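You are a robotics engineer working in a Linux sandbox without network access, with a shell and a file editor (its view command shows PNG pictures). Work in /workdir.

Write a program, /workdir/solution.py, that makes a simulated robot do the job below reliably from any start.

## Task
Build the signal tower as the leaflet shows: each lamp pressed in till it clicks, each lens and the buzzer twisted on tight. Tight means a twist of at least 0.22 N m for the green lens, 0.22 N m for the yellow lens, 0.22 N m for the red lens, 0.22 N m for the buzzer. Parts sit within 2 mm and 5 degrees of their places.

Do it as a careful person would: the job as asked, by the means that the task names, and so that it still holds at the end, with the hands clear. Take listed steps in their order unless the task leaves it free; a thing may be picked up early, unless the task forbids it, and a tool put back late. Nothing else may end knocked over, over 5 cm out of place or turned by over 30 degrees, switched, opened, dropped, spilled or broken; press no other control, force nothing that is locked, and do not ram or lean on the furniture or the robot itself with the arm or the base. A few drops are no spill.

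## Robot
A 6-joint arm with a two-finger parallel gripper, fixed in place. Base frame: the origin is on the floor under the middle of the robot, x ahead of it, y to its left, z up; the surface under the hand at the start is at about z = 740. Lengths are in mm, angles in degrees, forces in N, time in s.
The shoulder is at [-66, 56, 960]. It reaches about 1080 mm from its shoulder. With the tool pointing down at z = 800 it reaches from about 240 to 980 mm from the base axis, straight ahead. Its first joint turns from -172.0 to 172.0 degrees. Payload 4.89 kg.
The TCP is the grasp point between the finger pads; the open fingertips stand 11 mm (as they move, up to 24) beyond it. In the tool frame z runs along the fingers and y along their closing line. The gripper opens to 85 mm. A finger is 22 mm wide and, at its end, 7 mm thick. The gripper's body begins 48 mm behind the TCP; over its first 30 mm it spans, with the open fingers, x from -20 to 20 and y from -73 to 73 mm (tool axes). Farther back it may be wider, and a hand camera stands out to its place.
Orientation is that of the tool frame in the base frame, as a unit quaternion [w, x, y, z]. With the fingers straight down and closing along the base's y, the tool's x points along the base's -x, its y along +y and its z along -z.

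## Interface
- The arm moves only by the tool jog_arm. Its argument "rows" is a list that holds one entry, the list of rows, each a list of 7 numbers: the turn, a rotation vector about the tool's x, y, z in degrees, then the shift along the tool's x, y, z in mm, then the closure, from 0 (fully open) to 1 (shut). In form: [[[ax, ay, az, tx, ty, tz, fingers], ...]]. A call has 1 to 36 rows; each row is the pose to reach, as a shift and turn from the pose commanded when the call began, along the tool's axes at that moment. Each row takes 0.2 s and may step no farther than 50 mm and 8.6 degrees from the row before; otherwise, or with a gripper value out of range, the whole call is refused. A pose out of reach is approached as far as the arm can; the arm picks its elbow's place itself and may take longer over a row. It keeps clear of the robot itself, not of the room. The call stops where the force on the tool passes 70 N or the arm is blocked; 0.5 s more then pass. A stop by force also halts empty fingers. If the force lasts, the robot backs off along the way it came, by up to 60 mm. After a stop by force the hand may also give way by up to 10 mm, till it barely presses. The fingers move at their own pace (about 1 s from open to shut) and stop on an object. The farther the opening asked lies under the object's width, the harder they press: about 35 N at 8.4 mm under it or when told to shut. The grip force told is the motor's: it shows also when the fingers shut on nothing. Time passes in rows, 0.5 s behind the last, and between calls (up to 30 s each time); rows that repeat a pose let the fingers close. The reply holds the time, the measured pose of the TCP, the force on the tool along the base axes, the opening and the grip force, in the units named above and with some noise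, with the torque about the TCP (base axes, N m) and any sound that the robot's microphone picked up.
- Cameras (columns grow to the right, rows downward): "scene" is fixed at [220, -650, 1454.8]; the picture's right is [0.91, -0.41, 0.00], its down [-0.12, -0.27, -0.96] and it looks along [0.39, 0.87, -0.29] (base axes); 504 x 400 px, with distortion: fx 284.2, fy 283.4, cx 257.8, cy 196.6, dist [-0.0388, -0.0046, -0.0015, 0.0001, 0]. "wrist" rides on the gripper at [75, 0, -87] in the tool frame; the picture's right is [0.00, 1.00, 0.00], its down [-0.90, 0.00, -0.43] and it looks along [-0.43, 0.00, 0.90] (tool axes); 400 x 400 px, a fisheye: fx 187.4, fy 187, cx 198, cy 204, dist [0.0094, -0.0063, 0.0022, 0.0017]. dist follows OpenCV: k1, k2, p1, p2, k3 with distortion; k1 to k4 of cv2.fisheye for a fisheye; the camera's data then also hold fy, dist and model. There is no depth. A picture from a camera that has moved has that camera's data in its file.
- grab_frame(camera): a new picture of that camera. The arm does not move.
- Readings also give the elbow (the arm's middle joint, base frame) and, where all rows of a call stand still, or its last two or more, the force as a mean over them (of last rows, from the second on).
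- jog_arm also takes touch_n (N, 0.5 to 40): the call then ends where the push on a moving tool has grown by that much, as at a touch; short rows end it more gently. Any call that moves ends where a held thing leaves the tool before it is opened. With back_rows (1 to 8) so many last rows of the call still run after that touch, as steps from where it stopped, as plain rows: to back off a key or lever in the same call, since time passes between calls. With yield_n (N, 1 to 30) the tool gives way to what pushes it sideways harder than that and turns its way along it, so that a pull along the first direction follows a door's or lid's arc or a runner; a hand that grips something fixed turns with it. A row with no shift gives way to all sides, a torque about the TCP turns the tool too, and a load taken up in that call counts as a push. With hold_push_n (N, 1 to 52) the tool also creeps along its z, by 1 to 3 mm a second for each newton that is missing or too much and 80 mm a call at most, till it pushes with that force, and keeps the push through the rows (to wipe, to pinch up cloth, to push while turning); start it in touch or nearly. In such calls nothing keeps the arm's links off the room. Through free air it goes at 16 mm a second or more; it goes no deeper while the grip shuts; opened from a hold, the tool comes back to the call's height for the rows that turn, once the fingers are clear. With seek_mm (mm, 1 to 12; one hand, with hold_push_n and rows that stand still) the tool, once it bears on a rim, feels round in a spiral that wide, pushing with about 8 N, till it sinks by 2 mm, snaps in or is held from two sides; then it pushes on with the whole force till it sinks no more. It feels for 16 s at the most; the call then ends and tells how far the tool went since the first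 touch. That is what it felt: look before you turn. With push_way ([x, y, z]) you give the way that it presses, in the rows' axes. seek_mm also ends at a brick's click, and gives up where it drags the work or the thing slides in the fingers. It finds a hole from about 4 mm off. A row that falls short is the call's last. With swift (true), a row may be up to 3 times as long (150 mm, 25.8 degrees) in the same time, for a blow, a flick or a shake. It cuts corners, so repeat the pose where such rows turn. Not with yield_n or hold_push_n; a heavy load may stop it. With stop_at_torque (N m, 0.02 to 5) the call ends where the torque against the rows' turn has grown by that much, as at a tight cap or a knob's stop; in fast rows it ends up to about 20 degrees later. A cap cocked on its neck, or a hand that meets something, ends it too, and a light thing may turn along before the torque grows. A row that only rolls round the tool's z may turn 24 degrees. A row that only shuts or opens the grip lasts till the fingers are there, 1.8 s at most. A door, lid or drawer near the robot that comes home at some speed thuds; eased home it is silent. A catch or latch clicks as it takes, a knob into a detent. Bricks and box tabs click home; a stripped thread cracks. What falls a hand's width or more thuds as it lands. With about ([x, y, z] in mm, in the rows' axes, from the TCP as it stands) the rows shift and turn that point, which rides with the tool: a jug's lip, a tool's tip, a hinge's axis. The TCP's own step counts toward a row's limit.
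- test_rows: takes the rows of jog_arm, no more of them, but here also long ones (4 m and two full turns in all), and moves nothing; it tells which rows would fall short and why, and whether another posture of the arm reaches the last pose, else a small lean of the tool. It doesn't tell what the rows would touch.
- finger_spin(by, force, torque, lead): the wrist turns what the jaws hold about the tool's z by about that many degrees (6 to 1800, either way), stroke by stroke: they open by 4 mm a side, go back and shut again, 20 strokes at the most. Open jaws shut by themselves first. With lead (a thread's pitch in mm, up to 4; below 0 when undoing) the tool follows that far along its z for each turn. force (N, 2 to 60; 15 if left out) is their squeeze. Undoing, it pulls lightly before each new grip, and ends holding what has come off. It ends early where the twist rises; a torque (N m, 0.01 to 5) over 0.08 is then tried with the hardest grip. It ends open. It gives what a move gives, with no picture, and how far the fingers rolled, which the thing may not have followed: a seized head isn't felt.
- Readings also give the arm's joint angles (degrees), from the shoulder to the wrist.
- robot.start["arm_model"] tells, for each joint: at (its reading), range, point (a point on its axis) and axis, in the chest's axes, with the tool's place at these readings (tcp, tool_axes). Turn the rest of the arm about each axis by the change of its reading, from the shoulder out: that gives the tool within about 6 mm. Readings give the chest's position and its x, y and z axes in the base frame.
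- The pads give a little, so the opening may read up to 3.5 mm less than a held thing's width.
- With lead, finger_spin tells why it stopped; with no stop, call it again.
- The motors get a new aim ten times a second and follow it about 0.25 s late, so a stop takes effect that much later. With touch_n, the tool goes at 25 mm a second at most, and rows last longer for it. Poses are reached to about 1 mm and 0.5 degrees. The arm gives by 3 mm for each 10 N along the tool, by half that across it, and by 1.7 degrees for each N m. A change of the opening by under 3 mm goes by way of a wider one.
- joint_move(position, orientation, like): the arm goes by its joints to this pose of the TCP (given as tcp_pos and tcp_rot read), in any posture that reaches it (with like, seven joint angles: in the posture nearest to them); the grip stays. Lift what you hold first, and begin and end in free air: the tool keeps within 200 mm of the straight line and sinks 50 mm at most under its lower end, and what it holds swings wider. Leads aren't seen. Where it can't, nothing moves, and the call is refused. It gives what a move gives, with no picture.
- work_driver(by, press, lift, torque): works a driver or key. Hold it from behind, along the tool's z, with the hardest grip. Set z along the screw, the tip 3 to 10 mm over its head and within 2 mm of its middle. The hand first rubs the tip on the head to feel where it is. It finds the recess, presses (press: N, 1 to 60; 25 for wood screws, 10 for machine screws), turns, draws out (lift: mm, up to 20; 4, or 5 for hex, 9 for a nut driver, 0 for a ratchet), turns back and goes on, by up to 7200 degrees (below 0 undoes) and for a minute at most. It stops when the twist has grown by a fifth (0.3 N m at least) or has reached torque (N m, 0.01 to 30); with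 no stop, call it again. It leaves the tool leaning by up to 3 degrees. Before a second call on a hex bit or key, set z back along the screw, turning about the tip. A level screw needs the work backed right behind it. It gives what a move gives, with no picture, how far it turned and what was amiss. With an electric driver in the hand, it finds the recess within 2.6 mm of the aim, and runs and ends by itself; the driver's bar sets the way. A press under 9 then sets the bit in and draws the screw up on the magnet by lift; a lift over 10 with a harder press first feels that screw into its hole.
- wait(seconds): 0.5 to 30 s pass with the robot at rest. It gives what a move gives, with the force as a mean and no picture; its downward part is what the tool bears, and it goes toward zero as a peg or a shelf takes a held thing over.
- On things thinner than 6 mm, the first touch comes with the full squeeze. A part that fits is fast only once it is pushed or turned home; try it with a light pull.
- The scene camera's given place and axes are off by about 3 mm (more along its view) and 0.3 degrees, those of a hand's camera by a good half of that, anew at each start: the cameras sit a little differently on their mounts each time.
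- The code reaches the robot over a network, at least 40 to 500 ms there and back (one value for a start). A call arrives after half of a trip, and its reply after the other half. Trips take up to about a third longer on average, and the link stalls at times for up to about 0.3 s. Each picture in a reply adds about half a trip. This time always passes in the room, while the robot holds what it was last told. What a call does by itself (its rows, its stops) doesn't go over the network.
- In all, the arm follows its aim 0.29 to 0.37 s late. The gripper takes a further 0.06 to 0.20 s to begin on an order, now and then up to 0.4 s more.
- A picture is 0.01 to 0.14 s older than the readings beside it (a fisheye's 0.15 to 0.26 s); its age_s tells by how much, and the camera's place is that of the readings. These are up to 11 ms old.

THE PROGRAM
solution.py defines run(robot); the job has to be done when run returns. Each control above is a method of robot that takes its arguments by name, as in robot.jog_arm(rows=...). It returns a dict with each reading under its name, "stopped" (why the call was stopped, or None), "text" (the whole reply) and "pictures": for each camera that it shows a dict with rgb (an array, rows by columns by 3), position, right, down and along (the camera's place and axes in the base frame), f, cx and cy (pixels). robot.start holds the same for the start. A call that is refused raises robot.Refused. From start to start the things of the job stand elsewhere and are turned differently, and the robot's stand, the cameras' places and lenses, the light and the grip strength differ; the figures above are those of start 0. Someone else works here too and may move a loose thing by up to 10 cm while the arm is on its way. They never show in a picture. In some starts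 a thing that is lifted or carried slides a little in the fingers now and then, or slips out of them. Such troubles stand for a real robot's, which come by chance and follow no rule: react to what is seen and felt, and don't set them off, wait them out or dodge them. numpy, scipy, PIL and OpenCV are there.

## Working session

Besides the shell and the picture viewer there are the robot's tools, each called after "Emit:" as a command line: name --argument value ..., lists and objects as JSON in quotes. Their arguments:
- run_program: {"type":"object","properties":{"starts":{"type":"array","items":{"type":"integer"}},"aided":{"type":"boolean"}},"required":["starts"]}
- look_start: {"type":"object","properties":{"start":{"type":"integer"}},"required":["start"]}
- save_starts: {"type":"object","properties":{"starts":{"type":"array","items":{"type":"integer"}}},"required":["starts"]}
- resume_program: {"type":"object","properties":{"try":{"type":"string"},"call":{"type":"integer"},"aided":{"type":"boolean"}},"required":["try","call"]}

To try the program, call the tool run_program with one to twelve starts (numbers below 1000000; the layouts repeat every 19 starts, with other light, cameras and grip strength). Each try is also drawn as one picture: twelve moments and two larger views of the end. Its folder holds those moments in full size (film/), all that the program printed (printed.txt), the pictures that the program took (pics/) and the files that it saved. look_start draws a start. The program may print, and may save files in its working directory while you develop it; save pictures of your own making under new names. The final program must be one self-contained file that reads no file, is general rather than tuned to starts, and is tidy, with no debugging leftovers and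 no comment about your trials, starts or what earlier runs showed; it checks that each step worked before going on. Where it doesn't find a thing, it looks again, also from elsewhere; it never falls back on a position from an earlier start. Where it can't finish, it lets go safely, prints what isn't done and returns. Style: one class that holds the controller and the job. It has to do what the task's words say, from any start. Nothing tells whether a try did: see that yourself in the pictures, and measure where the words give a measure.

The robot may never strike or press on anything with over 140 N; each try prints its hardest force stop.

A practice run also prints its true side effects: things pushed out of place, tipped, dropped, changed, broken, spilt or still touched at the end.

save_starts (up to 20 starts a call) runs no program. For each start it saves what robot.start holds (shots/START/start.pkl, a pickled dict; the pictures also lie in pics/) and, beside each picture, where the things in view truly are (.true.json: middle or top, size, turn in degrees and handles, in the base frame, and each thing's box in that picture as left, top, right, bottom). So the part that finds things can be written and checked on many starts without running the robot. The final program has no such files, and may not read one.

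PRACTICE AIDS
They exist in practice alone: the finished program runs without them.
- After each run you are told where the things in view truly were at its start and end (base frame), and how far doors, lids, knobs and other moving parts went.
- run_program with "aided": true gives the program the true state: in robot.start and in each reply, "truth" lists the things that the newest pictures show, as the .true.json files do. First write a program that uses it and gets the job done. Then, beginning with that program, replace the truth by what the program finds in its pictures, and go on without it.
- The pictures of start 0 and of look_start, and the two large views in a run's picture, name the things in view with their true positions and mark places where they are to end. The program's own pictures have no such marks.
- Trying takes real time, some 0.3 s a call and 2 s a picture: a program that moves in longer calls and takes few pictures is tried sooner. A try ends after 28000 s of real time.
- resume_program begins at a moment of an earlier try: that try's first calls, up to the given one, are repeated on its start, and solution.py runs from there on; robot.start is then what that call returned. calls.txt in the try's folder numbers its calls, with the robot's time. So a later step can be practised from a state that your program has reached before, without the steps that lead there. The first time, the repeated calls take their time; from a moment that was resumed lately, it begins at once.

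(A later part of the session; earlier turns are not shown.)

```bash
cd /workdir; ls; ls dev; ls runs | tail -15; cat runs/038_start190005/printed.txt | head -40; head -c 5000 runs/038_start190005/calls.txt
```

```text
__pycache__
dev
pics
runs
shots
solution.py
start0
view
base.py
cam.py
e1.py
e10.py
e11.py
e12.py
e13.py
e14.py
e15.py
e2.py
e3.py
e4.py
e5.py
e6.py
e7.py
e8.py
e9.py
ed.py
final_v1.py
final_v2.py
final_v3.py
lg.sh
marg.py
mk.sh
off.py
p1_old.py
p1_vision.py
p2_job.py
p2_old.py
p3_dev.py
rep.py
sheet.py
sol.py
t1.py
t10.py
t2.py
t3.py
t4.py
t5.py
t6.py
t7.py
t8.py
t9.py
unused.py
v1.py
v2.py
036_start114017
036_start76013
037_start114002
037_start114007
037_start17
038_start190000
038_start190001
038_start190002
038_start190003
038_start190004
038_start190005
038_start190006
038_start190007
038_start190008
038_start190009
Setback: there is no clear way for the hand.
Setback: there is no clear way for the hand.
Setback: there is no clear way for the hand.
Setback: there is no clear way for the hand.
Setback: there is no clear way for the hand.
Setback: there is no clear way for the hand.
Setback: there is no clear way for the hand.
Setback: there is no clear way for the hand.
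Not done: green lamp, green lens, yellow lamp, yellow lens, red lamp, red lens, buzzer
1 2.0 s joint_move
2 3.3 s joint_move
3 3.6 s grab_frame
4 9.0 s jog_arm
5 9.3 s grab_frame
6 13.4 s jog_arm
7 13.7 s grab_frame
8 17.9 s jog_arm
9 18.1 s grab_frame
10 31.2 s jog_arm
11 31.5 s grab_frame
12 35.7 s jog_arm
13 36.0 s grab_frame
14 39.5 s jog_arm
15 41.7 s jog_arm
16 46.5 s jog_arm
17 46.8 s grab_frame
18 50.9 s jog_arm
19 51.2 s grab_frame
20 55.3 s jog_arm
21 55.6 s grab_frame
22 68.3 s jog_arm
23 68.6 s grab_frame
24 72.8 s jog_arm
25 73.1 s grab_frame
26 76.6 s jog_arm
27 79.1 s jog_arm
28 83.9 s jog_arm
29 84.2 s grab_frame
30 88.3 s jog_arm
31 88.6 s grab_frame
32 92.8 s jog_arm
33 93.0 s grab_frame
34 105.7 s jog_arm
35 106.0 s grab_frame
36 110.2 s jog_arm
37 110.5 s grab_frame
38 114.0 s jog_arm
39 116.2 s jog_arm
40 121.0 s jog_arm
41 121.2 s grab_frame
42 125.4 s jog_arm
43 125.7 s grab_frame
44 129.8 s jog_arm
45 130.1 s grab_frame
46 143.2 s jog_arm
47 143.5 s grab_frame
48 147.7 s jog_arm
49 147.9 s grab_frame
50 151.4 s jog_arm
51 153.6 s jog_arm
52 158.4 s jog_arm
53 158.7 s grab_frame
54 162.8 s jog_arm
55 163.1 s grab_frame
56 167.2 s jog_arm
57 167.5 s grab_frame
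58 180.3 s jog_arm
59 180.6 s grab_frame
60 184.8 s jog_arm
61 185.1 s grab_frame
62 188.6 s jog_arm
63 190.8 s jog_arm
64 195.8 s jog_arm
65 196.0 s grab_frame
66 200.2 s jog_arm
67 200.5 s grab_frame
68 204.6 s jog_arm
69 204.9 s grab_frame
70 217.9 s jog_arm
71 218.2 s grab_frame
72 222.4 s jog_arm
73 222.7 s grab_frame
74 226.2 s jog_arm
75 228.3 s jog_arm
76 233.1 s jog_arm
77 233.4 s grab_frame
78 237.5 s jog_arm
79 237.8 s grab_frame
80 241.9 s jog_arm
81 242.2 s grab_frame
82 255.7 s jog_arm
83 256.0 s grab_frame
84 260.2 s jog_arm
85 260.4 s grab_frame
86 264.0 s jog_arm
87 266.1 s jog_arm
88 270.9 s jog_arm
89 271.2 s grab_frame
90 275.3 s jog_arm
91 275.6 s grab_frame
92 279.8 s jog_arm
93 280.1 s grab_frame
94 292.8 s jog_arm
95 293.1 s grab_frame
96 297.3 s jog_arm
97 297.6 s grab_frame
98 301.2 s jog_arm
99 303.3 s jog_arm
```

```bash
cd /workdir/dev; wc -l p1_vision.py p2_job.py p3_dev.py; cat p2_job.py | head -520
```

```text
  459 p1_vision.py
  798 p2_job.py
   66 p3_dev.py
 1323 total


# ---------------------------------------------------------------- the robot and its job

SOCKET_DEPTH = 10.0
GRIP_HEIGHT = {"lamp": 29.0, "lens": 34.0, "buzzer": 18.0}  # of the pinch point over the part's foot
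OPENING = {"lamp": 36.0, "lens": 68.0, "buzzer": 68.0}
PINCH_DEPTH = 11.0  # of the pinch point behind the fingertips
SAG = {kind: HEIGHT[kind] - height + PINCH_DEPTH for kind, height in GRIP_HEIGHT.items()}  # at most, in the fingers
WRIST_RADIUS = 62.0
FOREARM_RADIUS = 55.0
OVER_PARTS = TABLE + 75.0
LEANS = (0, 15, -15, 25, -25, 35, -35, 43, -43, 50, -50, 55, -57)
RACK_HEIGHT = 14.0
LEAFLET_HEIGHT = 270.0
LEAFLET_DEPTH = 160.0  # what stands farther behind its front edge is taken for a wall
LEAFLET_SLOPE = 0.5  # how far its face recedes for each mm of height
TIGHT = 0.34
TWIST_TRAVEL = 45.0
ATTEMPTS = 8  # for each part
SURVEY_RANGE = 660
# Rounds of views: the camera's place, ahead and to the left of the work as the robot sees it, and the hand's lean.
SURVEY_PLACES = ([(-60, -170, 8), (-230, 0, 25), (-60, 170, 8)],
                 [(20, 200, 28), (0, 0, 28), (20, -200, 28)],
                 [(-250, -240, -5), (-300, 0, -15), (-250, 240, -5)],
                 [(40, 330, 0), (60, 0, 0), (40, -330, 0)])


class SignalTowerJob:
    """Finds the parts with the hand's camera and builds them up on the base."""

    def __init__(self, robot):
        self.robot = robot
        self.opening = FULL_OPENING
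        self.heard = ""  # since a part was last lifted
        self.troubles = (RuntimeError, robot.Refused)
        self.read(robot.start)
        self.read_arm_model()
        self.camera_shift = np.zeros(3)  # error of the hand camera's mount, in the tool frame
        self.centre = None  # of the place where the parts stand
        self.ground = None  # what else stands on the table
        self.tower = []
        self.loose = {}
        self.doubts = Counter()  # how often each part has looked amiss from close by
        self.held = None  # the part in the fingers, in the tool frame
        self.failed_places = []  # where it couldn't be set down

    # ------------------------------------------------------------ moving

    def read(self, reply):
        self.reply = reply
        self.position = np.array(reply["tcp_pos"], float)
        self.axes = Rotation.from_quat(np.roll(reply["tcp_rot"], -1)).as_matrix()
        self.push = reply.get("mean force", reply["contact_force"])[2]
        self.heard += f" {reply.get('heard', '')}"

    @staticmethod
    def poses_between(start, end, step, turn_step):
        shift, rotation = end[0] - start[0], turn_between(start[1], end[1])
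        count = int(np.ceil(max(np.linalg.norm(shift) / step, np.linalg.norm(rotation) / turn_step, 0.1)))
        return [(start[0] + t * shift, start[1] @ turn(t * rotation)) for t in np.arange(1, count + 1) / count]

    def jog(self, poses, **options):
        """Leads the tool through poses; returns why it was stopped, or None."""
        for first in range(0, len(poses), 36):
            rows = [np.r_[turn_between(self.axes, axes), (position - self.position) @ self.axes,
                          1 - self.opening / FULL_OPENING].tolist() for position, axes in poses[first:first + 36]]
            self.read(self.robot.jog_arm(rows=[rows], **options))
            if self.held and (not self.grips(self.held) or "left the tool" in str(self.reply["stopped"])):
                name, self.held = self.held.name, None
                raise RuntimeError(f"the {name} left the fingers")
            if self.reply["stopped"]:
                break
        return self.reply["stopped"]

    def grips(self, part):
        return abs(self.reply["gripper_width"] - 2 * RADIUS[part.kind] - 0.5) < 4.5

    def move(self, position, axes=None, step=25.0, **options):
        goal = (position, self.axes if axes is None else axes)
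        return self.jog(self.poses_between((self.position, self.axes), goal, step, 7.0) + [goal] * 2, **options)

    def rest(self, rows=3, **options):
        return self.jog([(self.position, self.axes)] * rows, **options)

    def set_fingers(self, opening):
        self.opening = opening
        self.rest()

    def settle(self, position, axes):
        """Works off the joints' play till the tool stands right over a place."""
        for attempt in range(4):
            error, rotation = position - self.position, turn_between(self.axes, axes)
            askew = attempt == 0 and np.linalg.norm(rotation[:2]) > 0.6
            if np.linalg.norm(error[:2]) < 0.7 and abs(error[2]) < 1.5 and not askew:
                break
            gain = 1.0 if np.linalg.norm(error) > 2 else 0.6
            self.move(self.position + gain * error, self.axes @ turn(0.7 * askew * rotation))

    # ------------------------------------------------------------ reach and clearance

    def read_arm_model(self):
        start = self.robot.start
        model = start["arm_model"]
        points, axes = np.array(model["point"]), np.array(model["axis"])
        self.arm = SimpleNamespace(
            model=model, origin=start["chest position"] + points[0] @ np.array(start["chest axes"]),
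            upper=np.linalg.norm(np.cross(points[3] - points[1], axes[1])),
            fore=np.linalg.norm(np.cross(points[4] - points[3], axes[1])),
            side=(points[5] - points[0]) @ axes[1], wrist=abs((points[6] - points[5]) @ axes[5]),
            tool=(model["tcp"] - points[5]) @ axes[6])

    def pose_at(self, joints):
        """The tool's pose at given joint angles."""
        model, chest = self.arm.model, np.array(self.robot.start["chest axes"]).T
        position, axes = np.array(model["tcp"]), np.array(model["tool_axes"]).T
        for i in reversed(range(len(joints))):
            rotation = turn(np.multiply(model["axis"][i], joints[i] - model["at"][i]))
            position, axes = model["point"][i] + rotation @ (position - model["point"][i]), rotation @ axes
        return self.robot.start["chest position"] + chest @ position, chest @ axes

    def bearing(self, point):
        return angle_of(point - self.arm.origin)

    def posture(self, position, axes):
        """Where the wrist's joints and the elbow stand at a pose, and whether the arm can take it."""
        arm, along = self.arm, axes[:, 2]
        third = position - arm.tool * along
        radius = max(np.linalg.norm((third - arm.origin)[:2]), arm.side)
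        swing = self.bearing(third) - np.degrees(np.arcsin(arm.side / radius))
        left = heading(swing + 90)
        outward = unit(np.cross(along, left))
        second = third - arm.wrist * outward
        first = second - arm.side * left
        span = np.linalg.norm(first - arm.origin)
        line = (first - arm.origin) / span
        share = min((span ** 2 + arm.upper ** 2 - arm.fore ** 2) / (2 * span), arm.upper)
        elbow = arm.origin + share * line + np.sqrt(arm.upper ** 2 - share ** 2) * np.cross(line, left)
        roll = angle_of([-axes[:, 0] @ outward, axes[:, 1] @ outward])
        slack = arm.upper + arm.fore - span
        stand = np.interp(arm.origin[2] - first[2], [-45, -30, 70, 110], [0, 170, 170, 280])  # its radius there
        meets_mast = (elbow - arm.origin) @ heading(swing) < -80
        cramped = span < 135 or np.linalg.norm((first - arm.origin)[:2]) < stand or meets_mast
        possible = (slack > 4 and not cramped and abs(roll) < 160 and abs(along @ left) < 0.92
                    and along @ unit(first - elbow) > -0.6)
        return SimpleNamespace(wrist=(first, second, third), elbow=elbow, roll=roll, slack=slack, cramped=cramped,
                               possible=possible)

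    def hand_points(self, opening, held):
        """Points all over the gripper, its camera and what it holds, in the tool frame."""
        if held is None:
            return np.concatenate(gripper_blocks(opening) + HAND_BOXES)
        return np.concatenate(gripper_blocks(2 * RADIUS[held.kind]) + HAND_BOXES + [surface(held)])

    def distances(self, points, parts):
        """How far points are from the given parts, and how far from all else on the table."""
        to_parts = np.full(len(points), 500.0)
        for part in parts:
            offset = points - part.foot
            level = offset @ part.axis
            radial = np.sqrt(np.maximum((offset ** 2).sum(axis=1) - level ** 2, 0))
            for height, radius in [(HEIGHT[part.kind], RADIUS[part.kind])] + [(6, 35)] * (part.kind == "base"):
                to_parts = np.minimum(to_parts, corner_distance(radial - radius, np.maximum(level - height, -level)))
        if self.ground is None:
            return to_parts, points[:, 2] - TABLE - LEAFLET_HEIGHT
        ground, height = self.ground, points[:, 2] - TABLE
        to_rack = corner_distance(on_grid(ground.grid, ground.to_low, points), height - RACK_HEIGHT)
        recess = LEAFLET_SLOPE * height
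        to_card = np.minimum(on_grid(ground.grid, ground.to_tall, points) + recess,
                             on_grid(ground.grid, ground.to_tall, points - np.outer(recess, ground.backward)))
        to_leaflet = np.maximum(to_card / np.hypot(1, LEAFLET_SLOPE), height - LEAFLET_HEIGHT)
        return to_parts, np.min([to_rack, to_leaflet, on_grid(ground.grid, ground.to_wall, points)], axis=0)

    def clearance(self, position, axes, hand, parts):
        """The least gap round the hand and arm at a pose; far below nought if it is out of reach."""
        posture = self.posture(position, axes)
        if not posture.possible:
            return -500.0
        first, second, third = posture.wrist
        hand = position + hand @ axes.T
        wrist = np.concatenate([np.linspace(position - 185 * axes[:, 2], third, 3), np.linspace(third, second, 4),
                                np.linspace(second, first, 5)])
        forearm = np.linspace(first, posture.elbow, 12)
        to_parts, to_ground = self.distances(np.concatenate([hand, wrist, forearm]), parts)
        gaps = np.minimum(to_parts, to_ground)
        behind_fingers = (hand - position) @ axes[:, 2] < -14
        return min(gaps[:len(hand)].min(), hand[behind_fingers, 2].min() - TABLE + 3,
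                   gaps[len(hand):-len(forearm)].min() - WRIST_RADIUS, wrist[:, 2].min() - TABLE - WRIST_RADIUS,
                   to_parts[-len(forearm):].min() - FOREARM_RADIUS)

    def others(self, name=None):
        return [part for part in self.tower + list(self.loose.values()) if part.name != name]

    def within_reach(self, position, axes):
        """The position nearest to a given one at which the arm is neither overstretched nor cramped."""
        for _ in range(40):
            posture = self.posture(position, axes)
            if posture.slack > 4 and not posture.cramped:
                break
            position = position + (10 if posture.cramped else -10) * heading(self.bearing(position))
        return position

    def leg(self, start, end):
        """Poses along a straight line that never roll past the wrist's stop, with a pause at the end."""
        rolls = [self.posture(*pose).roll for pose in (start, end)]
        first, last = (axes @ turn(-roll * UP) for (_, axes), roll in zip((start, end), rolls))
        shift, swing = end[0] - start[0], turn_between(first, last)
        count = int(max(np.linalg.norm(shift) / 25, (np.linalg.norm(swing) + abs(rolls[1] - rolls[0])) / 7.5)) + 1
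        return [(start[0] + t * shift, first @ turn(t * swing) @ turn(np.interp(t, [0, 1], rolls) * UP))
                for t in np.arange(1, count + 1) / count] + [end]

    def routes(self, start, goal, lowest):
        """Yields ways that lead up, across and down: straight ones from the lowest on, then roundabout ones."""
        aside = unit(np.cross(goal[0] - start[0], UP))
        for detour in (None, 0, 140, -140, 260, -260):
            for height in np.arange(lowest, max(lowest, TABLE + 370) + 1, 20):
                rise, fall = [(self.within_reach(at_height(position, max(height, position[2])), axes), axes)
                              for position, axes in (start, goal)]
                stops = [start, rise, fall, goal]
                if detour is not None:
                    across = self.leg(rise, fall)
                    position, axes = across[len(across) // 2]
                    stops.insert(2, (position + detour * aside, tool_axes(angle_of(axes[:, 1]) - 90)))
                yield [pose for a, b in zip(stops, stops[1:]) for pose in self.leg(a, b)]

    def travel(self, position, axes):
        """Goes to a pose by the first way that is clear of everything, however the fingers stand meanwhile."""
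        parts, ends = self.others(), [(self.position, self.axes), (position, axes)]
        hand = np.unique(np.concatenate([self.hand_points(opening, self.held)
                                         for opening in (self.opening, self.reply["gripper_width"])]), axis=0)
        needed = min(16, min(self.clearance(*pose, hand, parts) for pose in ends) - 1.5)
        floor = TABLE + HEIGHT["lens"] + SAG[self.held.kind] if self.held else OVER_PARTS
        lowest = max(floor - min((hand @ a[2]).min() for _, a in ends), min(self.position[2], position[2]))
        best_gap, best = -np.inf, None
        for poses in self.routes(*ends, lowest):
            gap = min(self.clearance(*pose, hand, parts) for pose in poses)
            if gap > best_gap:
                best_gap, best = gap, poses
            if gap >= max(needed, -20):
                break
        if best_gap < max(min(needed, 3), -100):
            raise RuntimeError("there is no clear way for the hand")
        if self.jog(best + ends[1:]):
            raise RuntimeError(f"the hand was stopped on its way ({self.reply['stopped']})")
        if np.linalg.norm(self.position - position) > 10:
            raise RuntimeError("the hand fell short of its goal")

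    # ------------------------------------------------------------ looking

    def look(self):
        picture = self.robot.grab_frame(camera="wrist")["pictures"]["wrist"]
        gripper = [self.position + points @ self.axes.T for points in gripper_blocks(self.reply["gripper_width"])]
        return make_view(picture, self.axes @ self.camera_shift, gripper)

    def look_from(self, position, axes):
        self.travel(position, axes)
        return self.look()

    def take_posture(self, joints):
        """Moves the joints to given angles; tells whether there was a way."""
        position, axes = self.pose_at(joints)
        orientation = np.roll(Rotation.from_matrix(axes).as_quat(), 1)
        try:
            self.read(self.robot.joint_move(position=position.tolist(), orientation=orientation.tolist(),
                                            like=[float(angle) for angle in joints]))
        except self.robot.Refused:
            return False
        return True

    def face(self, bearing):
        """Raises the arm, elbow up, and swings it round to a bearing."""
        joints = self.reply["joint angles"]
        if joints[1] < -40:  # an arm that leans back gets over the mast only when stretched
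            for shoulder, wrist, roll in ((-70, 0, joints[6]), (0, 60, joints[6] / 2)):
                for elbow in (60, 50, 70, 40, 25):
                    if self.take_posture([joints[0], shoulder, 0, elbow, wrist, 90, roll]):
                        break
        for swing in (joints[0], np.clip(bearing - 15, -165, 165)):
            joints, goal = self.reply["joint angles"], np.array([swing, -5, 0, 95, 102, 90, 0])
            for step in np.linspace(joints, goal, int(np.abs(goal - joints)[:6].max() / 40) + 2)[1:]:
                self.take_posture(step)
        if np.abs(goal - self.reply["joint angles"]).max() > 10:
            raise RuntimeError("the arm can't turn to the table")

    def spot_parts(self, views):
        """Roughly where the green parts, and the coloured ones near them, stand; None if no view shows them."""
        grid = table_grid(self.arm.origin, 1150, 5.0)
        spots = [[], [], []]
        for view in views:
            table = ndimage.uniform_filter(sample(view, view.table, grid + 20 * UP), 25)
            for channel in range(3):
                colour = sample(view, view.colours[..., channel] * view.valid, grid + 20 * UP)
                labels, _ = ndimage.label((colour > 0.5) & (table > 0.5))
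                spots[channel] += [grid[box].mean(axis=(0, 1)) for box in ndimage.find_objects(labels)
                                   if 3 <= min(labels[box].shape) and max(labels[box].shape) < 30]
        if not spots[0]:
            return None
        every = np.array(sum(spots, []))
        return max((every[np.linalg.norm(every - green, axis=1) < 330] for green in spots[0]), key=len).mean(axis=0)

    def find_workplace(self):
        """Turns toward the parts, looking all round if the first pictures don't show them."""
        centre = self.spot_parts([make_view(picture) for picture in self.robot.start["pictures"].values()])
        for bearing in ([] if centre is None else [self.bearing(centre)]) + [0, 55, 110, -55, -110]:
            self.face(bearing)
            self.centre = self.spot_parts([self.look()])
            if self.centre is not None:
                return
        raise RuntimeError("the parts are nowhere to be seen")

    def survey_view(self, ahead, left, lean):
        """A view of the table from one of the SURVEY_PLACES, or from as near it as the wall allows."""
        bearing = self.bearing(self.centre)
        axes = tool_axes(bearing - left / 8, lean)
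        camera = at_height(self.centre + ahead * heading(bearing) + left * heading(bearing + 90), TABLE + 410)
        position = camera - axes @ CAMERA
        if self.ground:
            to_wall = on_grid(self.ground.grid, self.ground.to_wall, position)[0]
            position -= max(0, 125 - to_wall) * self.ground.backward
        return self.look_from(self.within_reach(position, axes), axes)

    def search(self, names, views):
        """Notes those of the named parts that the views show better than earlier ones did."""
        known = [part for part in self.others() if part.name not in names]
        found = list(find_parts(names, views, table_grid(self.centre, SURVEY_RANGE), known).values())
        if self.tower and self.remaining()[0] in names:  # it may sit loose on the tower
            place = self.place_of(self.remaining()[0])
            found += [fit(make_part(place.name, place.middle + rise * UP), views, known) for rise in (0, 5, 10)]
        for part in found:
            if part.match > (self.loose[part.name].match if part.name in self.loose else GOOD_MATCH):
                self.loose[part.name] = part

    def survey(self, names):
        """Finds the named parts from high up, and from further places while any is missing or in doubt."""
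        self.loose, self.opening = {}, FULL_OPENING
        grid, views = table_grid(self.centre, SURVEY_RANGE), []
        for places in SURVEY_PLACES:
            wanted = [name for name in names if name not in self.loose or self.loose[name].match < SURE_MATCH]
            if not wanted:
                break
            if views:
                self.map_ground(grid, bare_table(views, grid))
            views += [self.survey_view(*place) for place in places]
            self.search(wanted, views[-len(places):])
        for view in views:
            self.search([name for name in names if name not in self.loose], [view])
        self.map_ground(grid, bare_table(views, grid))

    def map_ground(self, grid, free):
        """Maps how far each place is from low things such as the lamp rack, from leaflets and from walls."""
        for part in self.others():
            reach = {"base": 50, "lamp": 20}.get(part.kind, 38) + 8 * is_lying(part)
            free |= np.linalg.norm((grid - part.middle)[..., :2], axis=2) < reach
        taken = wide_patches(~free, 6.5)
        taken |= signed_distance(largest_patch(wide_patches(~taken, 22))) > 20  # blue patches off the table

        def has_table_toward(shift):
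            return np.any([on_grid(grid, 1.0 * taken, grid + share * shift) < 0.5
                           for share in np.linspace(0, 1, 20)], axis=0)

        # What has no table between it and the robot, or none in front of it, is the floor.
        inside = has_table_toward(0.8 * (self.arm.origin - grid))
        base = self.loose["base"].foot if "base" in self.loose else self.centre
        offsets = grid[wide_patches(taken & inside, 65)] - base
        ranges = np.linalg.norm(offsets, axis=1)
        front = ranges.min(initial=np.inf)
        backward = unit(offsets[ranges < front + 15].sum(axis=0))  # from the base to the leaflet
        inside &= has_table_toward(-SURVEY_RANGE * backward)
        tall = wide_patches(taken & inside, 24)
        wall = tall & ((grid - base) @ backward > front + LEAFLET_DEPTH)
        self.ground = SimpleNamespace(
            grid=grid, free=free, backward=backward, to_edge=signed_distance(~inside),
            to_low=signed_distance(taken & inside), to_tall=signed_distance(tall), to_wall=signed_distance(wall))

    def refit(self, part, view, tolerance=20, least=0.6):
        """A part's pose as a close view shows it, provided that it hasn't plainly moved across the line of sight.

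        A part that looked amiss before and has been found again is given a little more leeway each time.
        """
        others, leeway = self.others(part.name), self.doubts[part.name]
        seen = fit(part, [view], others)
        offset = np.linalg.norm(np.cross(seen.middle - part.middle, unit(part.middle - view.position)))
        moved = offset > tolerance + leeway and seen.match > match(part, [view], others) + 0.1
        if moved or seen.match < least - 0.03 * leeway:
            self.doubts[part.name] += 1
            raise RuntimeError(f"the {part.name} isn't where it should be")
        return seen

    def measure_base(self):
        """Looks straight down on the base with the hand turned four ways, which also shows the camera's error."""
        base, equations, places = self.loose["base"], [], []
        for offset in (-125, -60, 50, 110):
            axes = tool_axes(self.bearing(base.middle) + offset)
            base = self.refit(base, self.look_from(at_height(base.middle, TABLE + 225) - axes @ CAMERA, axes))
            equations.append(np.hstack([np.eye(2), -self.axes[:2, :2]]))
            places.append(base.middle[:2])
        solution, misfit = np.linalg.lstsq(np.vstack(equations), np.concatenate(places), rcond=None)[:2]
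        if misfit[0] > 4:
            raise RuntimeError("the views of the base disagree")
        self.camera_shift[:2] += solution[2:]
        self.tower = [on_table("base", solution[:2])]
        self.centre = self.tower[0].foot
        del self.loose["base"]

    def close_views(self, part, yaw):
        """A view of a part from straight above, or else two slanting ones: in one, a lying part may look upright."""
        hand, parts, bearing = self.hand_points(self.opening, None), self.others(), self.bearing(part.middle)
        aslant = 0.7 * part.axis * (part.kind == "buzzer" and is_lying(part))  # only its rings tell its two ends apart
        choices = [(part.middle + height * (UP + aslant), tool_axes(yaw + offset))
                   for height in (165, 215, 275, 335) for offset in (0, 30, -30, 60, -60, 90, -90)]
        choices += [(part.middle + height * UP - back * heading(bearing), tool_axes(bearing, 30))
                    for height in (165, 245, 325) for back in range(0, 300, 25)]
        for camera, axes in choices:
            position = camera - axes @ CAMERA
            if self.clearance(position, axes, hand, parts) > 12:
                positions = [position]
                if unit(camera - part.middle)[2] < 0.95:
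                    beside = [self.within_reach(position + side * axes[:, 1] + rise * UP, axes)
                              for rise in (0, 60, 120) for side in (90, -90)]
                    positions += [other for other in beside if self.clearance(other, axes, hand, parts) > 12]
                return [self.look_from(other, axes) for other in positions[:2]]
        raise RuntimeError(f"the camera can't get near the {part.name}")

    def measure(self, name):
        """Finds out from close by where exactly a loose part is, and which way up."""
        part, others = self.loose[name], self.others(name)
        grasp, self.opening = self.straight_grasp(part), OPENING[part.kind]
        views = self.close_views(part, grasp.yaw if grasp else self.bearing(part.middle))
        part = fit(part, views, others)
        if part.match < 0.9 and not is_on_tower(part):
            grid = table_grid(part.middle, 75)
            for poses in ([on_table(name, part.middle)] + guesses(name, views, grid, False),
                          fallen_poses(name, part.middle) + guesses(name, views, grid, True)):
                other = best_fit(poses, views, others)
                if other and other.match > part.match + 0.04:
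                    part = other
        self.loose[name] = self.refit(part, views[0], least=SURE_MATCH)
        if not is_upright(part):
            self.map_ground(self.ground.grid, self.ground.free | bare_table(views, self.ground.grid))
        return self.loose[name]

    # ------------------------------------------------------------ picking and setting down

    @staticmethod
    def grasp_position(part, axes):
        """Where the TCP stands to pinch a part, with the fingers' corners clear of the table."""
        tip = fingertip(2 * RADIUS[part.kind])
        pinch = part.foot + GRIP_HEIGHT[part.kind] * UP if is_upright(part) else part.middle + 4.5 * UP
        position = pinch - (tip - PINCH_DEPTH) * axes[:, 2]
        corner = position[2] + tip * axes[2, 2] - 11 * abs(axes[2, 0])
        return position + max(0, TABLE + 2.5 - corner) * UP

    @staticmethod
    def in_hand(part, position, axes):
        """A part in the tool frame, once fingers at the given pose have centred it between them."""
        centred = np.array([1, 0, 1])
        return make_part(part.name, (part.middle - position) @ axes * centred, unit(part.axis @ axes * centred))

    @staticmethod
    def hover(position, axes, hand):
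        """The position over a low one at which the hand is above all loose parts."""
        return at_height(position, max(position[2] + 48, OVER_PARTS - (hand @ axes[2]).min()))

    def descent_clearance(self, position, axes, hand, parts):
        gap = self.clearance(position, axes, hand, parts)
        if gap > 0:
            for point in np.linspace(position, self.hover(position, axes, hand), 4)[1:]:
                gap = min(gap, self.clearance(point, axes, hand, parts))
        return gap

    def grasps(self, part, leans, parts):
        """The clear ways to take a part at the given leans, the best first."""
        opening, bearing = OPENING[part.kind], self.bearing(part.middle)
        hand, found = self.hand_points(opening, None), []
        for yaw in angle_of(part.axis) + np.array([0, 180]) if is_lying(part) else bearing + np.arange(-160, 150, 10):
            for lean in leans:
                axes = tool_axes(yaw, lean)
                position = self.grasp_position(part, axes)
                gap, slack = self.descent_clearance(position, axes, hand, parts), self.posture(position, axes).slack
                if gap > 3 and (slack > 10 or lean):
                    merit = min(gap, 16) + min(slack, 15) + 2 * heading(yaw) @ heading(bearing) - abs(lean) / 10
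                    found.append(SimpleNamespace(position=position, axes=axes, yaw=yaw, opening=opening, merit=merit))
        return sorted(found, key=lambda grasp: -grasp.merit)

    def straight_grasp(self, part):
        """The best grasp from straight above on an upright part, as things will stand at its turn, or None."""
        earlier = list(takewhile(lambda name: name != part.name, self.remaining()))
        parts = [other for other in self.others(part.name) if other.name not in earlier]
        found = self.grasps(part, [0], parts + [self.place_of(name) for name in earlier]) if is_upright(part) else []
        return found[0] if found else None

    def can_be_righted(self, part):
        """Whether the hand can come at a lying part from its top end, as it must to stand it up."""
        return any(grasp.axes[:, 2] @ part.axis < 0 for grasp in self.grasps(part, [-50, 43], self.others(part.name)))

    def fetching_grasp(self, part):
        """The best grasp on a far, hemmed-in or fallen part that lets the hand put it down again, or None."""
        by_slant = {}
        for grasp in self.grasps(part, LEANS, self.others(part.name)):
            held = self.in_hand(part, grasp.position, grasp.axes)
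            by_slant.setdefault(round(angle_of(held.axis[[2, 0]])), (grasp, held))
        for upright in (True, False):
            for grasp, held in by_slant.values():
                if self.plan_set_down(held, upright):
                    return grasp
        return None

    def reach_for(self, part, grasp):
        """Brings the open fingers down round a part, checking on the way that it is still there."""
        tolerance, self.opening = 4.5 + 2 * abs(grasp.axes[2, 0]), grasp.opening
        self.travel(self.hover(grasp.position, grasp.axes, self.hand_points(self.opening, None)), grasp.axes)
        self.refit(part, self.look(), tolerance)
        if self.move(grasp.position, grasp.axes, touch_n=5):
            raise RuntimeError(f"the hand touched something on its way down to the {part.name}")
        self.settle(grasp.position, grasp.axes)
        self.refit(part, self.look(), tolerance)

    def pick(self, part, grasp):
        """Grips a part and, unless it sits in its place already, lifts it."""
        self.reach_for(part, grasp)
```

```bash
cd /workdir/dev; sed -n 520,800p p2_job.py
```

```text
        self.reach_for(part, grasp)
        self.set_fingers(0)
        if not self.grips(part):
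            raise RuntimeError(f"the fingers didn't close on the {part.name}")
        del self.loose[part.name]
        self.held = self.in_hand(part, self.position, self.axes)
        if not self.sits_in_place(part):
            self.heard = ""
            self.move(self.hover(grasp.position, grasp.axes, self.hand_points(grasp.opening, None)), step=15)

    def check_hold(self):
        """Looks whether the held part has sagged or swung in the fingers, and if so notes how it hangs."""
        view, held = self.look(), self.held
        pinch = (fingertip(2 * RADIUS[held.kind]) - PINCH_DEPTH) * UP

        def agreement(pose):
            return match(make_part(pose.name, self.position + self.axes @ pose.middle, self.axes @ pose.axis),
                         [view], self.others())

        if agreement(held) < GOOD_MATCH:
            swings = [turn([0, angle, 0]) for angle in range(-90, 91, 10)]
            self.held = max((make_part(held.name, pinch + swing @ (held.middle + sag * UP - pinch), swing @ held.axis)
                             for sag in np.arange(0, SAG[held.kind], 6) for swing in swings), key=agreement)
            if agreement(self.held) > agreement(held) + 0.2:
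                raise RuntimeError(f"the {held.name} has slid in the fingers")
            self.held = held

    def let_go(self, opening=None):
        """Opens the fingers and lifts them clear of what they held."""
        held, self.held = self.held, None
        self.set_fingers(opening or OPENING[held.kind])
        self.move(self.position + 58 * UP, step=12)

    @staticmethod
    def holding_pose(held, part, yaw):
        """The pose, facing along yaw, in which the hand has what it holds at a given place."""
        level = part.axis @ tool_axes(yaw)
        axes = tool_axes(yaw, angle_of(held.axis[[2, 0]]) - angle_of(level[[2, 0]]))
        return part.middle - axes @ held.middle, axes

    def free_places(self, name):
        """Places on the table, in easy reach, with room round them."""
        points = self.ground.grid[::8, ::8][self.ground.to_edge[::8, ::8] > 120]
        room = np.minimum(*self.distances(points, self.others(name)))
        to_tower = np.linalg.norm(points - self.centre, axis=1)
        radius = np.linalg.norm((points - self.arm.origin)[:, :2], axis=1)
        merit = np.minimum(room, 90) - to_tower / 10
        usable = (room > 50) & (to_tower > 125) & (to_tower < 450) & (radius > 450) & (radius < 820)
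        chosen = []
        for point in points[usable][np.argsort(-merit[usable])]:
            if all(np.linalg.norm(point - other) > 80 for other in chosen + self.failed_places):
                chosen.append(point)
        return chosen

    def plan_set_down(self, held, upright):
        """Where and how to put a held part on the table, upright or on its side; None if the hand can't."""
        hand, parts = self.hand_points(OPENING[held.kind], None), self.others(held.name)
        for place in self.free_places(held.name):
            choices = []
            for yaw in self.bearing(place) + np.arange(-150, 151, 30):
                part = on_table(held.name, place, UP if upright else -np.copysign(1, held.axis[0]) * heading(yaw))
                position, axes = self.holding_pose(held, part, yaw)
                if axes[2, 2] > -0.52:
                    return None
                gap = self.descent_clearance(position, axes, hand, parts)
                if gap > 4 and (upright or self.can_be_righted(part)):
                    merit = min(gap, 16) - heading(yaw) @ self.axes[:, 0]
                    choices.append(SimpleNamespace(part=part, position=position, axes=axes, merit=merit))
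            if choices and (not upright or self.straight_grasp(choices[0].part)):
                return max(choices, key=lambda choice: choice.merit)
        return None

    def set_down(self):
        """Puts the held part on a free place of the table: upright if the hand can lean so far, else on its side."""
        plan = self.plan_set_down(self.held, True) or self.plan_set_down(self.held, False)
        if plan is None:
            raise RuntimeError(f"there is no room for the {self.held.name}")
        self.failed_places.append(plan.part.middle)
        self.travel(self.hover(plan.position, plan.axes, self.hand_points(0, self.held)), plan.axes)
        depth = 7 + 6 * len(self.failed_places)
        touched = (self.move(plan.position + 14 * UP, plan.axes, touch_n=4)
                   or self.move(plan.position - depth * UP, plan.axes, step=1.5, touch_n=3))
        if not touched or self.position[2] > plan.position[2] + SAG[self.held.kind] + 4:
            raise RuntimeError(f"the {self.held.name} doesn't come to rest on the table")
        self.failed_places.clear()
        self.let_go()
        self.loose[plan.part.name] = plan.part

    def pinches(self, part):
        """The clear ways to get the fingers round a part, be it askew or off its middle, the best first."""
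        parts, points, found = self.others(part.name), surface(part), []
        for yaw, shift in product(angle_of(part.axis) + np.arange(0, 360, 15), (0, 8, -8)):
            offsets = points - part.middle - shift * heading(yaw)
            between = offsets[np.abs(offsets @ heading(yaw)) < 16] @ heading(yaw + 90)
            opening = np.ptp(between) + 9
            if opening <= FULL_OPENING:
                hand = self.hand_points(opening, None)
                aim = shift * heading(yaw) + (between.min() + between.max()) / 2 * heading(yaw + 90)
                for lean in (0, 20, -20, 40):
                    axes = tool_axes(yaw, lean)
                    position = self.grasp_position(part, axes) + aim
                    gap = self.descent_clearance(position, axes, hand, parts)
                    askew = abs(np.sin(np.radians(2 * (yaw - angle_of(part.axis)))))
                    merit = min(gap, 8) - 5 * askew - abs(shift) / 8 - abs(lean) / 40
                    found.append(SimpleNamespace(position=position, axes=axes, opening=opening, gap=gap, merit=merit))
        return sorted((pinch for pinch in found if pinch.gap > 1), key=lambda pinch: -pinch.merit)

    def plan_drag(self, part, pinch):
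        """The shift over the table that leaves a pinched part easiest to take; None if it can't be moved."""
        parts, points, hand = self.others(part.name), surface(part), self.hand_points(pinch.opening, None)

        def room(shift):
            return np.min(self.distances(points + shift, parts))

        def is_free(shift):
            return (room(shift) >= min(room(0), 5) and
                    self.descent_clearance(pinch.position + shift, pinch.axes, hand, parts) >= min(pinch.gap, 5))

        def merit(shift):
            to_edge = on_grid(self.ground.grid, self.ground.to_edge, part.middle + shift)[0]
            grasps = self.grasps(slid(part, shift), [0, 35, -35], parts)
            return min(room(shift), 60) + min(to_edge, 120) + 8 * len(grasps)

        rays = [takewhile(is_free, np.arange(10, 101, 10)[:, None] * heading(angle)) for angle in range(0, 360, 20)]
        return max((shift for ray in rays for shift in list(ray)[3::2]), key=merit, default=None)

    def drag_clear(self, part):
        """Draws a part that lies against something over the table to where there is room round it."""
        for pinch in self.pinches(part)[:8]:
            shift = self.plan_drag(part, pinch)
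            if shift is not None:
                self.reach_for(part, pinch)
                self.set_fingers(0)
                self.move(self.position + shift + UP, step=6, touch_n=8)
                self.loose[part.name] = slid(part, (self.position - pinch.position) * FLAT)
                return self.let_go(pinch.opening)
        raise RuntimeError(f"there is no way to grasp the {part.name}")

    def fetch(self, part):
        """Moves a part to where it is easier to take, and turns a fallen one toward upright."""
        grasp = self.fetching_grasp(part)
        if grasp is None:
            return self.drag_clear(part)
        self.pick(part, grasp)
        self.set_down()

    def take(self, name):
        """Takes a part from straight above, fetching or righting it first if need be."""
        for _ in range(5):
            part = self.measure(name)
            grasp = self.straight_grasp(part)
            if grasp and (self.sits_in_place(part) or not is_on_tower(part)):
                return self.pick(part, grasp)
            self.fetch(part)
        raise RuntimeError(f"the {name} can't be brought to hand")

    # ------------------------------------------------------------ building

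    def place_of(self, name):
        """A part as it sits in the finished tower."""
        seat = SEAT + STOREY * (STEPS.index(name) // 2)
        return make_part(name, at_height(self.centre, seat + WAIST[name.split()[-1]]))

    def sits_in_place(self, part):
        return np.linalg.norm(part.middle - self.place_of(part.name).middle) < 6

    def lower_onto(self, place):
        """Lowers the held part onto the tower, and feels for its seat if it stops short of it."""
        home, axes = self.holding_pose(self.held, place, self.bearing(self.centre) + 20)
        if np.linalg.norm(self.position - home) > 25:
            top = home + (HEIGHT["lamp"] if place.kind == "lens" else SOCKET_DEPTH) * UP
            gaps = [gap for gap in (SAG[place.kind] + 3, 22, 16) if self.posture(top + gap * UP, axes).slack > 8]
            self.travel(top + max(gaps, default=10) * UP, axes)
        if place.kind == "lens":  # one that hangs askew would knock against its lamp
            self.check_hold()
        self.move(home + (SOCKET_DEPTH + 9) * UP, axes, touch_n=8)
        self.settle(at_height(home, self.position[2]), axes)
        self.move(at_height(self.position, home[2] - 5), step=1.5, touch_n=6)
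        if self.position[2] > home[2] + 3 and "snap" not in self.heard:
            self.rest(5, hold_push_n=10, seek_mm=4)
        if self.position[2] > home[2] + 18:
            raise RuntimeError(f"the {place.name} doesn't go down to its seat")

    def press_in(self):
        """Presses the held lamp harder and harder till it has clicked."""
        for force in (10, 15, 22):
            if "snap" not in self.heard:
                self.rest(5, hold_push_n=force)
        if "snap" not in self.heard:
            raise RuntimeError(f"the {self.held.name} didn't click")

    def twist_by(self, angle, push):
        """Turns the hand clockwise, and moves it a little up or down toward the wanted push."""
        goal = (self.position + 0.15 * (self.push - push) * UP, turn(-angle * UP) @ self.axes)
        self.jog(self.poses_between((self.position, self.axes), goal, 5, 3) + [goal] * 2)

    def twist_on(self):
        """Twists the held lens or buzzer to its stop, gently at the end, till the stop bears the torque."""
        self.rest(4, hold_push_n=6)
        start, turned, torques, tight = self.axes, 0.0, [], False
        while not tight and turned < TWIST_TRAVEL + 65 and len(torques) < 70:
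            self.twist_by(np.clip(TWIST_TRAVEL - 3 - turned, 0.6, 14) if turned < TWIST_TRAVEL + 5 else 1.5, 6)
            turned = turn_between(start, self.axes)[2]
            torques.append(self.reply["moment"][2])
            # Weak fingers slip on the part before they reach the full margin.
            tight = torques[-1] > TIGHT or (turned > TWIST_TRAVEL + 10 and np.mean(torques[-4:]) > 0.8 * TIGHT)
        if not tight or turned < 0.7 * TWIST_TRAVEL:
            for _ in range(4):
                self.twist_by(-TWIST_TRAVEL / 3, 2)
            raise RuntimeError(f"the {self.held.name} " + ("jams early" if tight else "doesn't come tight"))

    def mount(self, name):
        place = self.place_of(name)
        self.take(name)
        self.lower_onto(place)
        if place.kind == "lamp":
            self.press_in()
        else:
            self.twist_on()
        self.let_go()
        self.refit(place, self.look(), tolerance=6, least=0.4)
        self.tower.append(place)

    def remaining(self):
        return list(STEPS[max(len(self.tower) - 1, 0):])

    def back_off(self):
        """Gets the hand empty and up in free air, without pulling hard on a part that sits fast."""
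        if not self.held:
            loosened = self.reply["gripper_width"] + (15 if self.opening == 0 else 0)
            self.set_fingers(np.clip(loosened, self.opening, FULL_OPENING))
        elif self.move(self.position + 12 * UP, step=2, touch_n=10 + max(self.push, 0)):
            self.let_go()
        self.move(self.position + 45 * UP, step=12)
        if self.held:
            self.set_down()

    def build(self):
        """Does whatever is left to do, from a fresh look at the table."""
        if self.centre is None:
            self.find_workplace()
        elif self.held or self.position[2] < TABLE + 300:
            self.back_off()
        self.survey(self.remaining() + ["base"] * (not self.tower))
        if not self.tower:
            if "base" not in self.loose:
                raise RuntimeError("the base is nowhere to be seen")
            self.measure_base()
        for name in filter(self.loose.get, self.remaining()[1:]):
            if not self.straight_grasp(self.loose[name]):
                self.fetch(self.measure(name))
        for name in self.remaining():
            if name not in self.loose:
                raise RuntimeError(f"the {name} is nowhere to be seen")
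            self.mount(name)

    def finish(self):
        """Leaves the hand empty and clear, and tells what has been done."""
        with suppress(*self.troubles):
            self.back_off()
        with suppress(*self.troubles):
            if self.held:
                self.move(at_height(self.position, TABLE), step=3, touch_n=3)
                self.let_go()
        print("Not done: " + ", ".join(self.remaining()) if self.remaining() else "The signal tower is built.")

    def run(self):
        setbacks = []  # the height of the tower at each of them
        while self.remaining() and setbacks.count(len(self.tower)) < ATTEMPTS:
            try:
                self.build()
            except self.troubles as trouble:
                print(f"Setback: {trouble}.")
                setbacks.append(len(self.tower))
        self.finish()


def run(robot):
    SignalTowerJob(robot).run()
```

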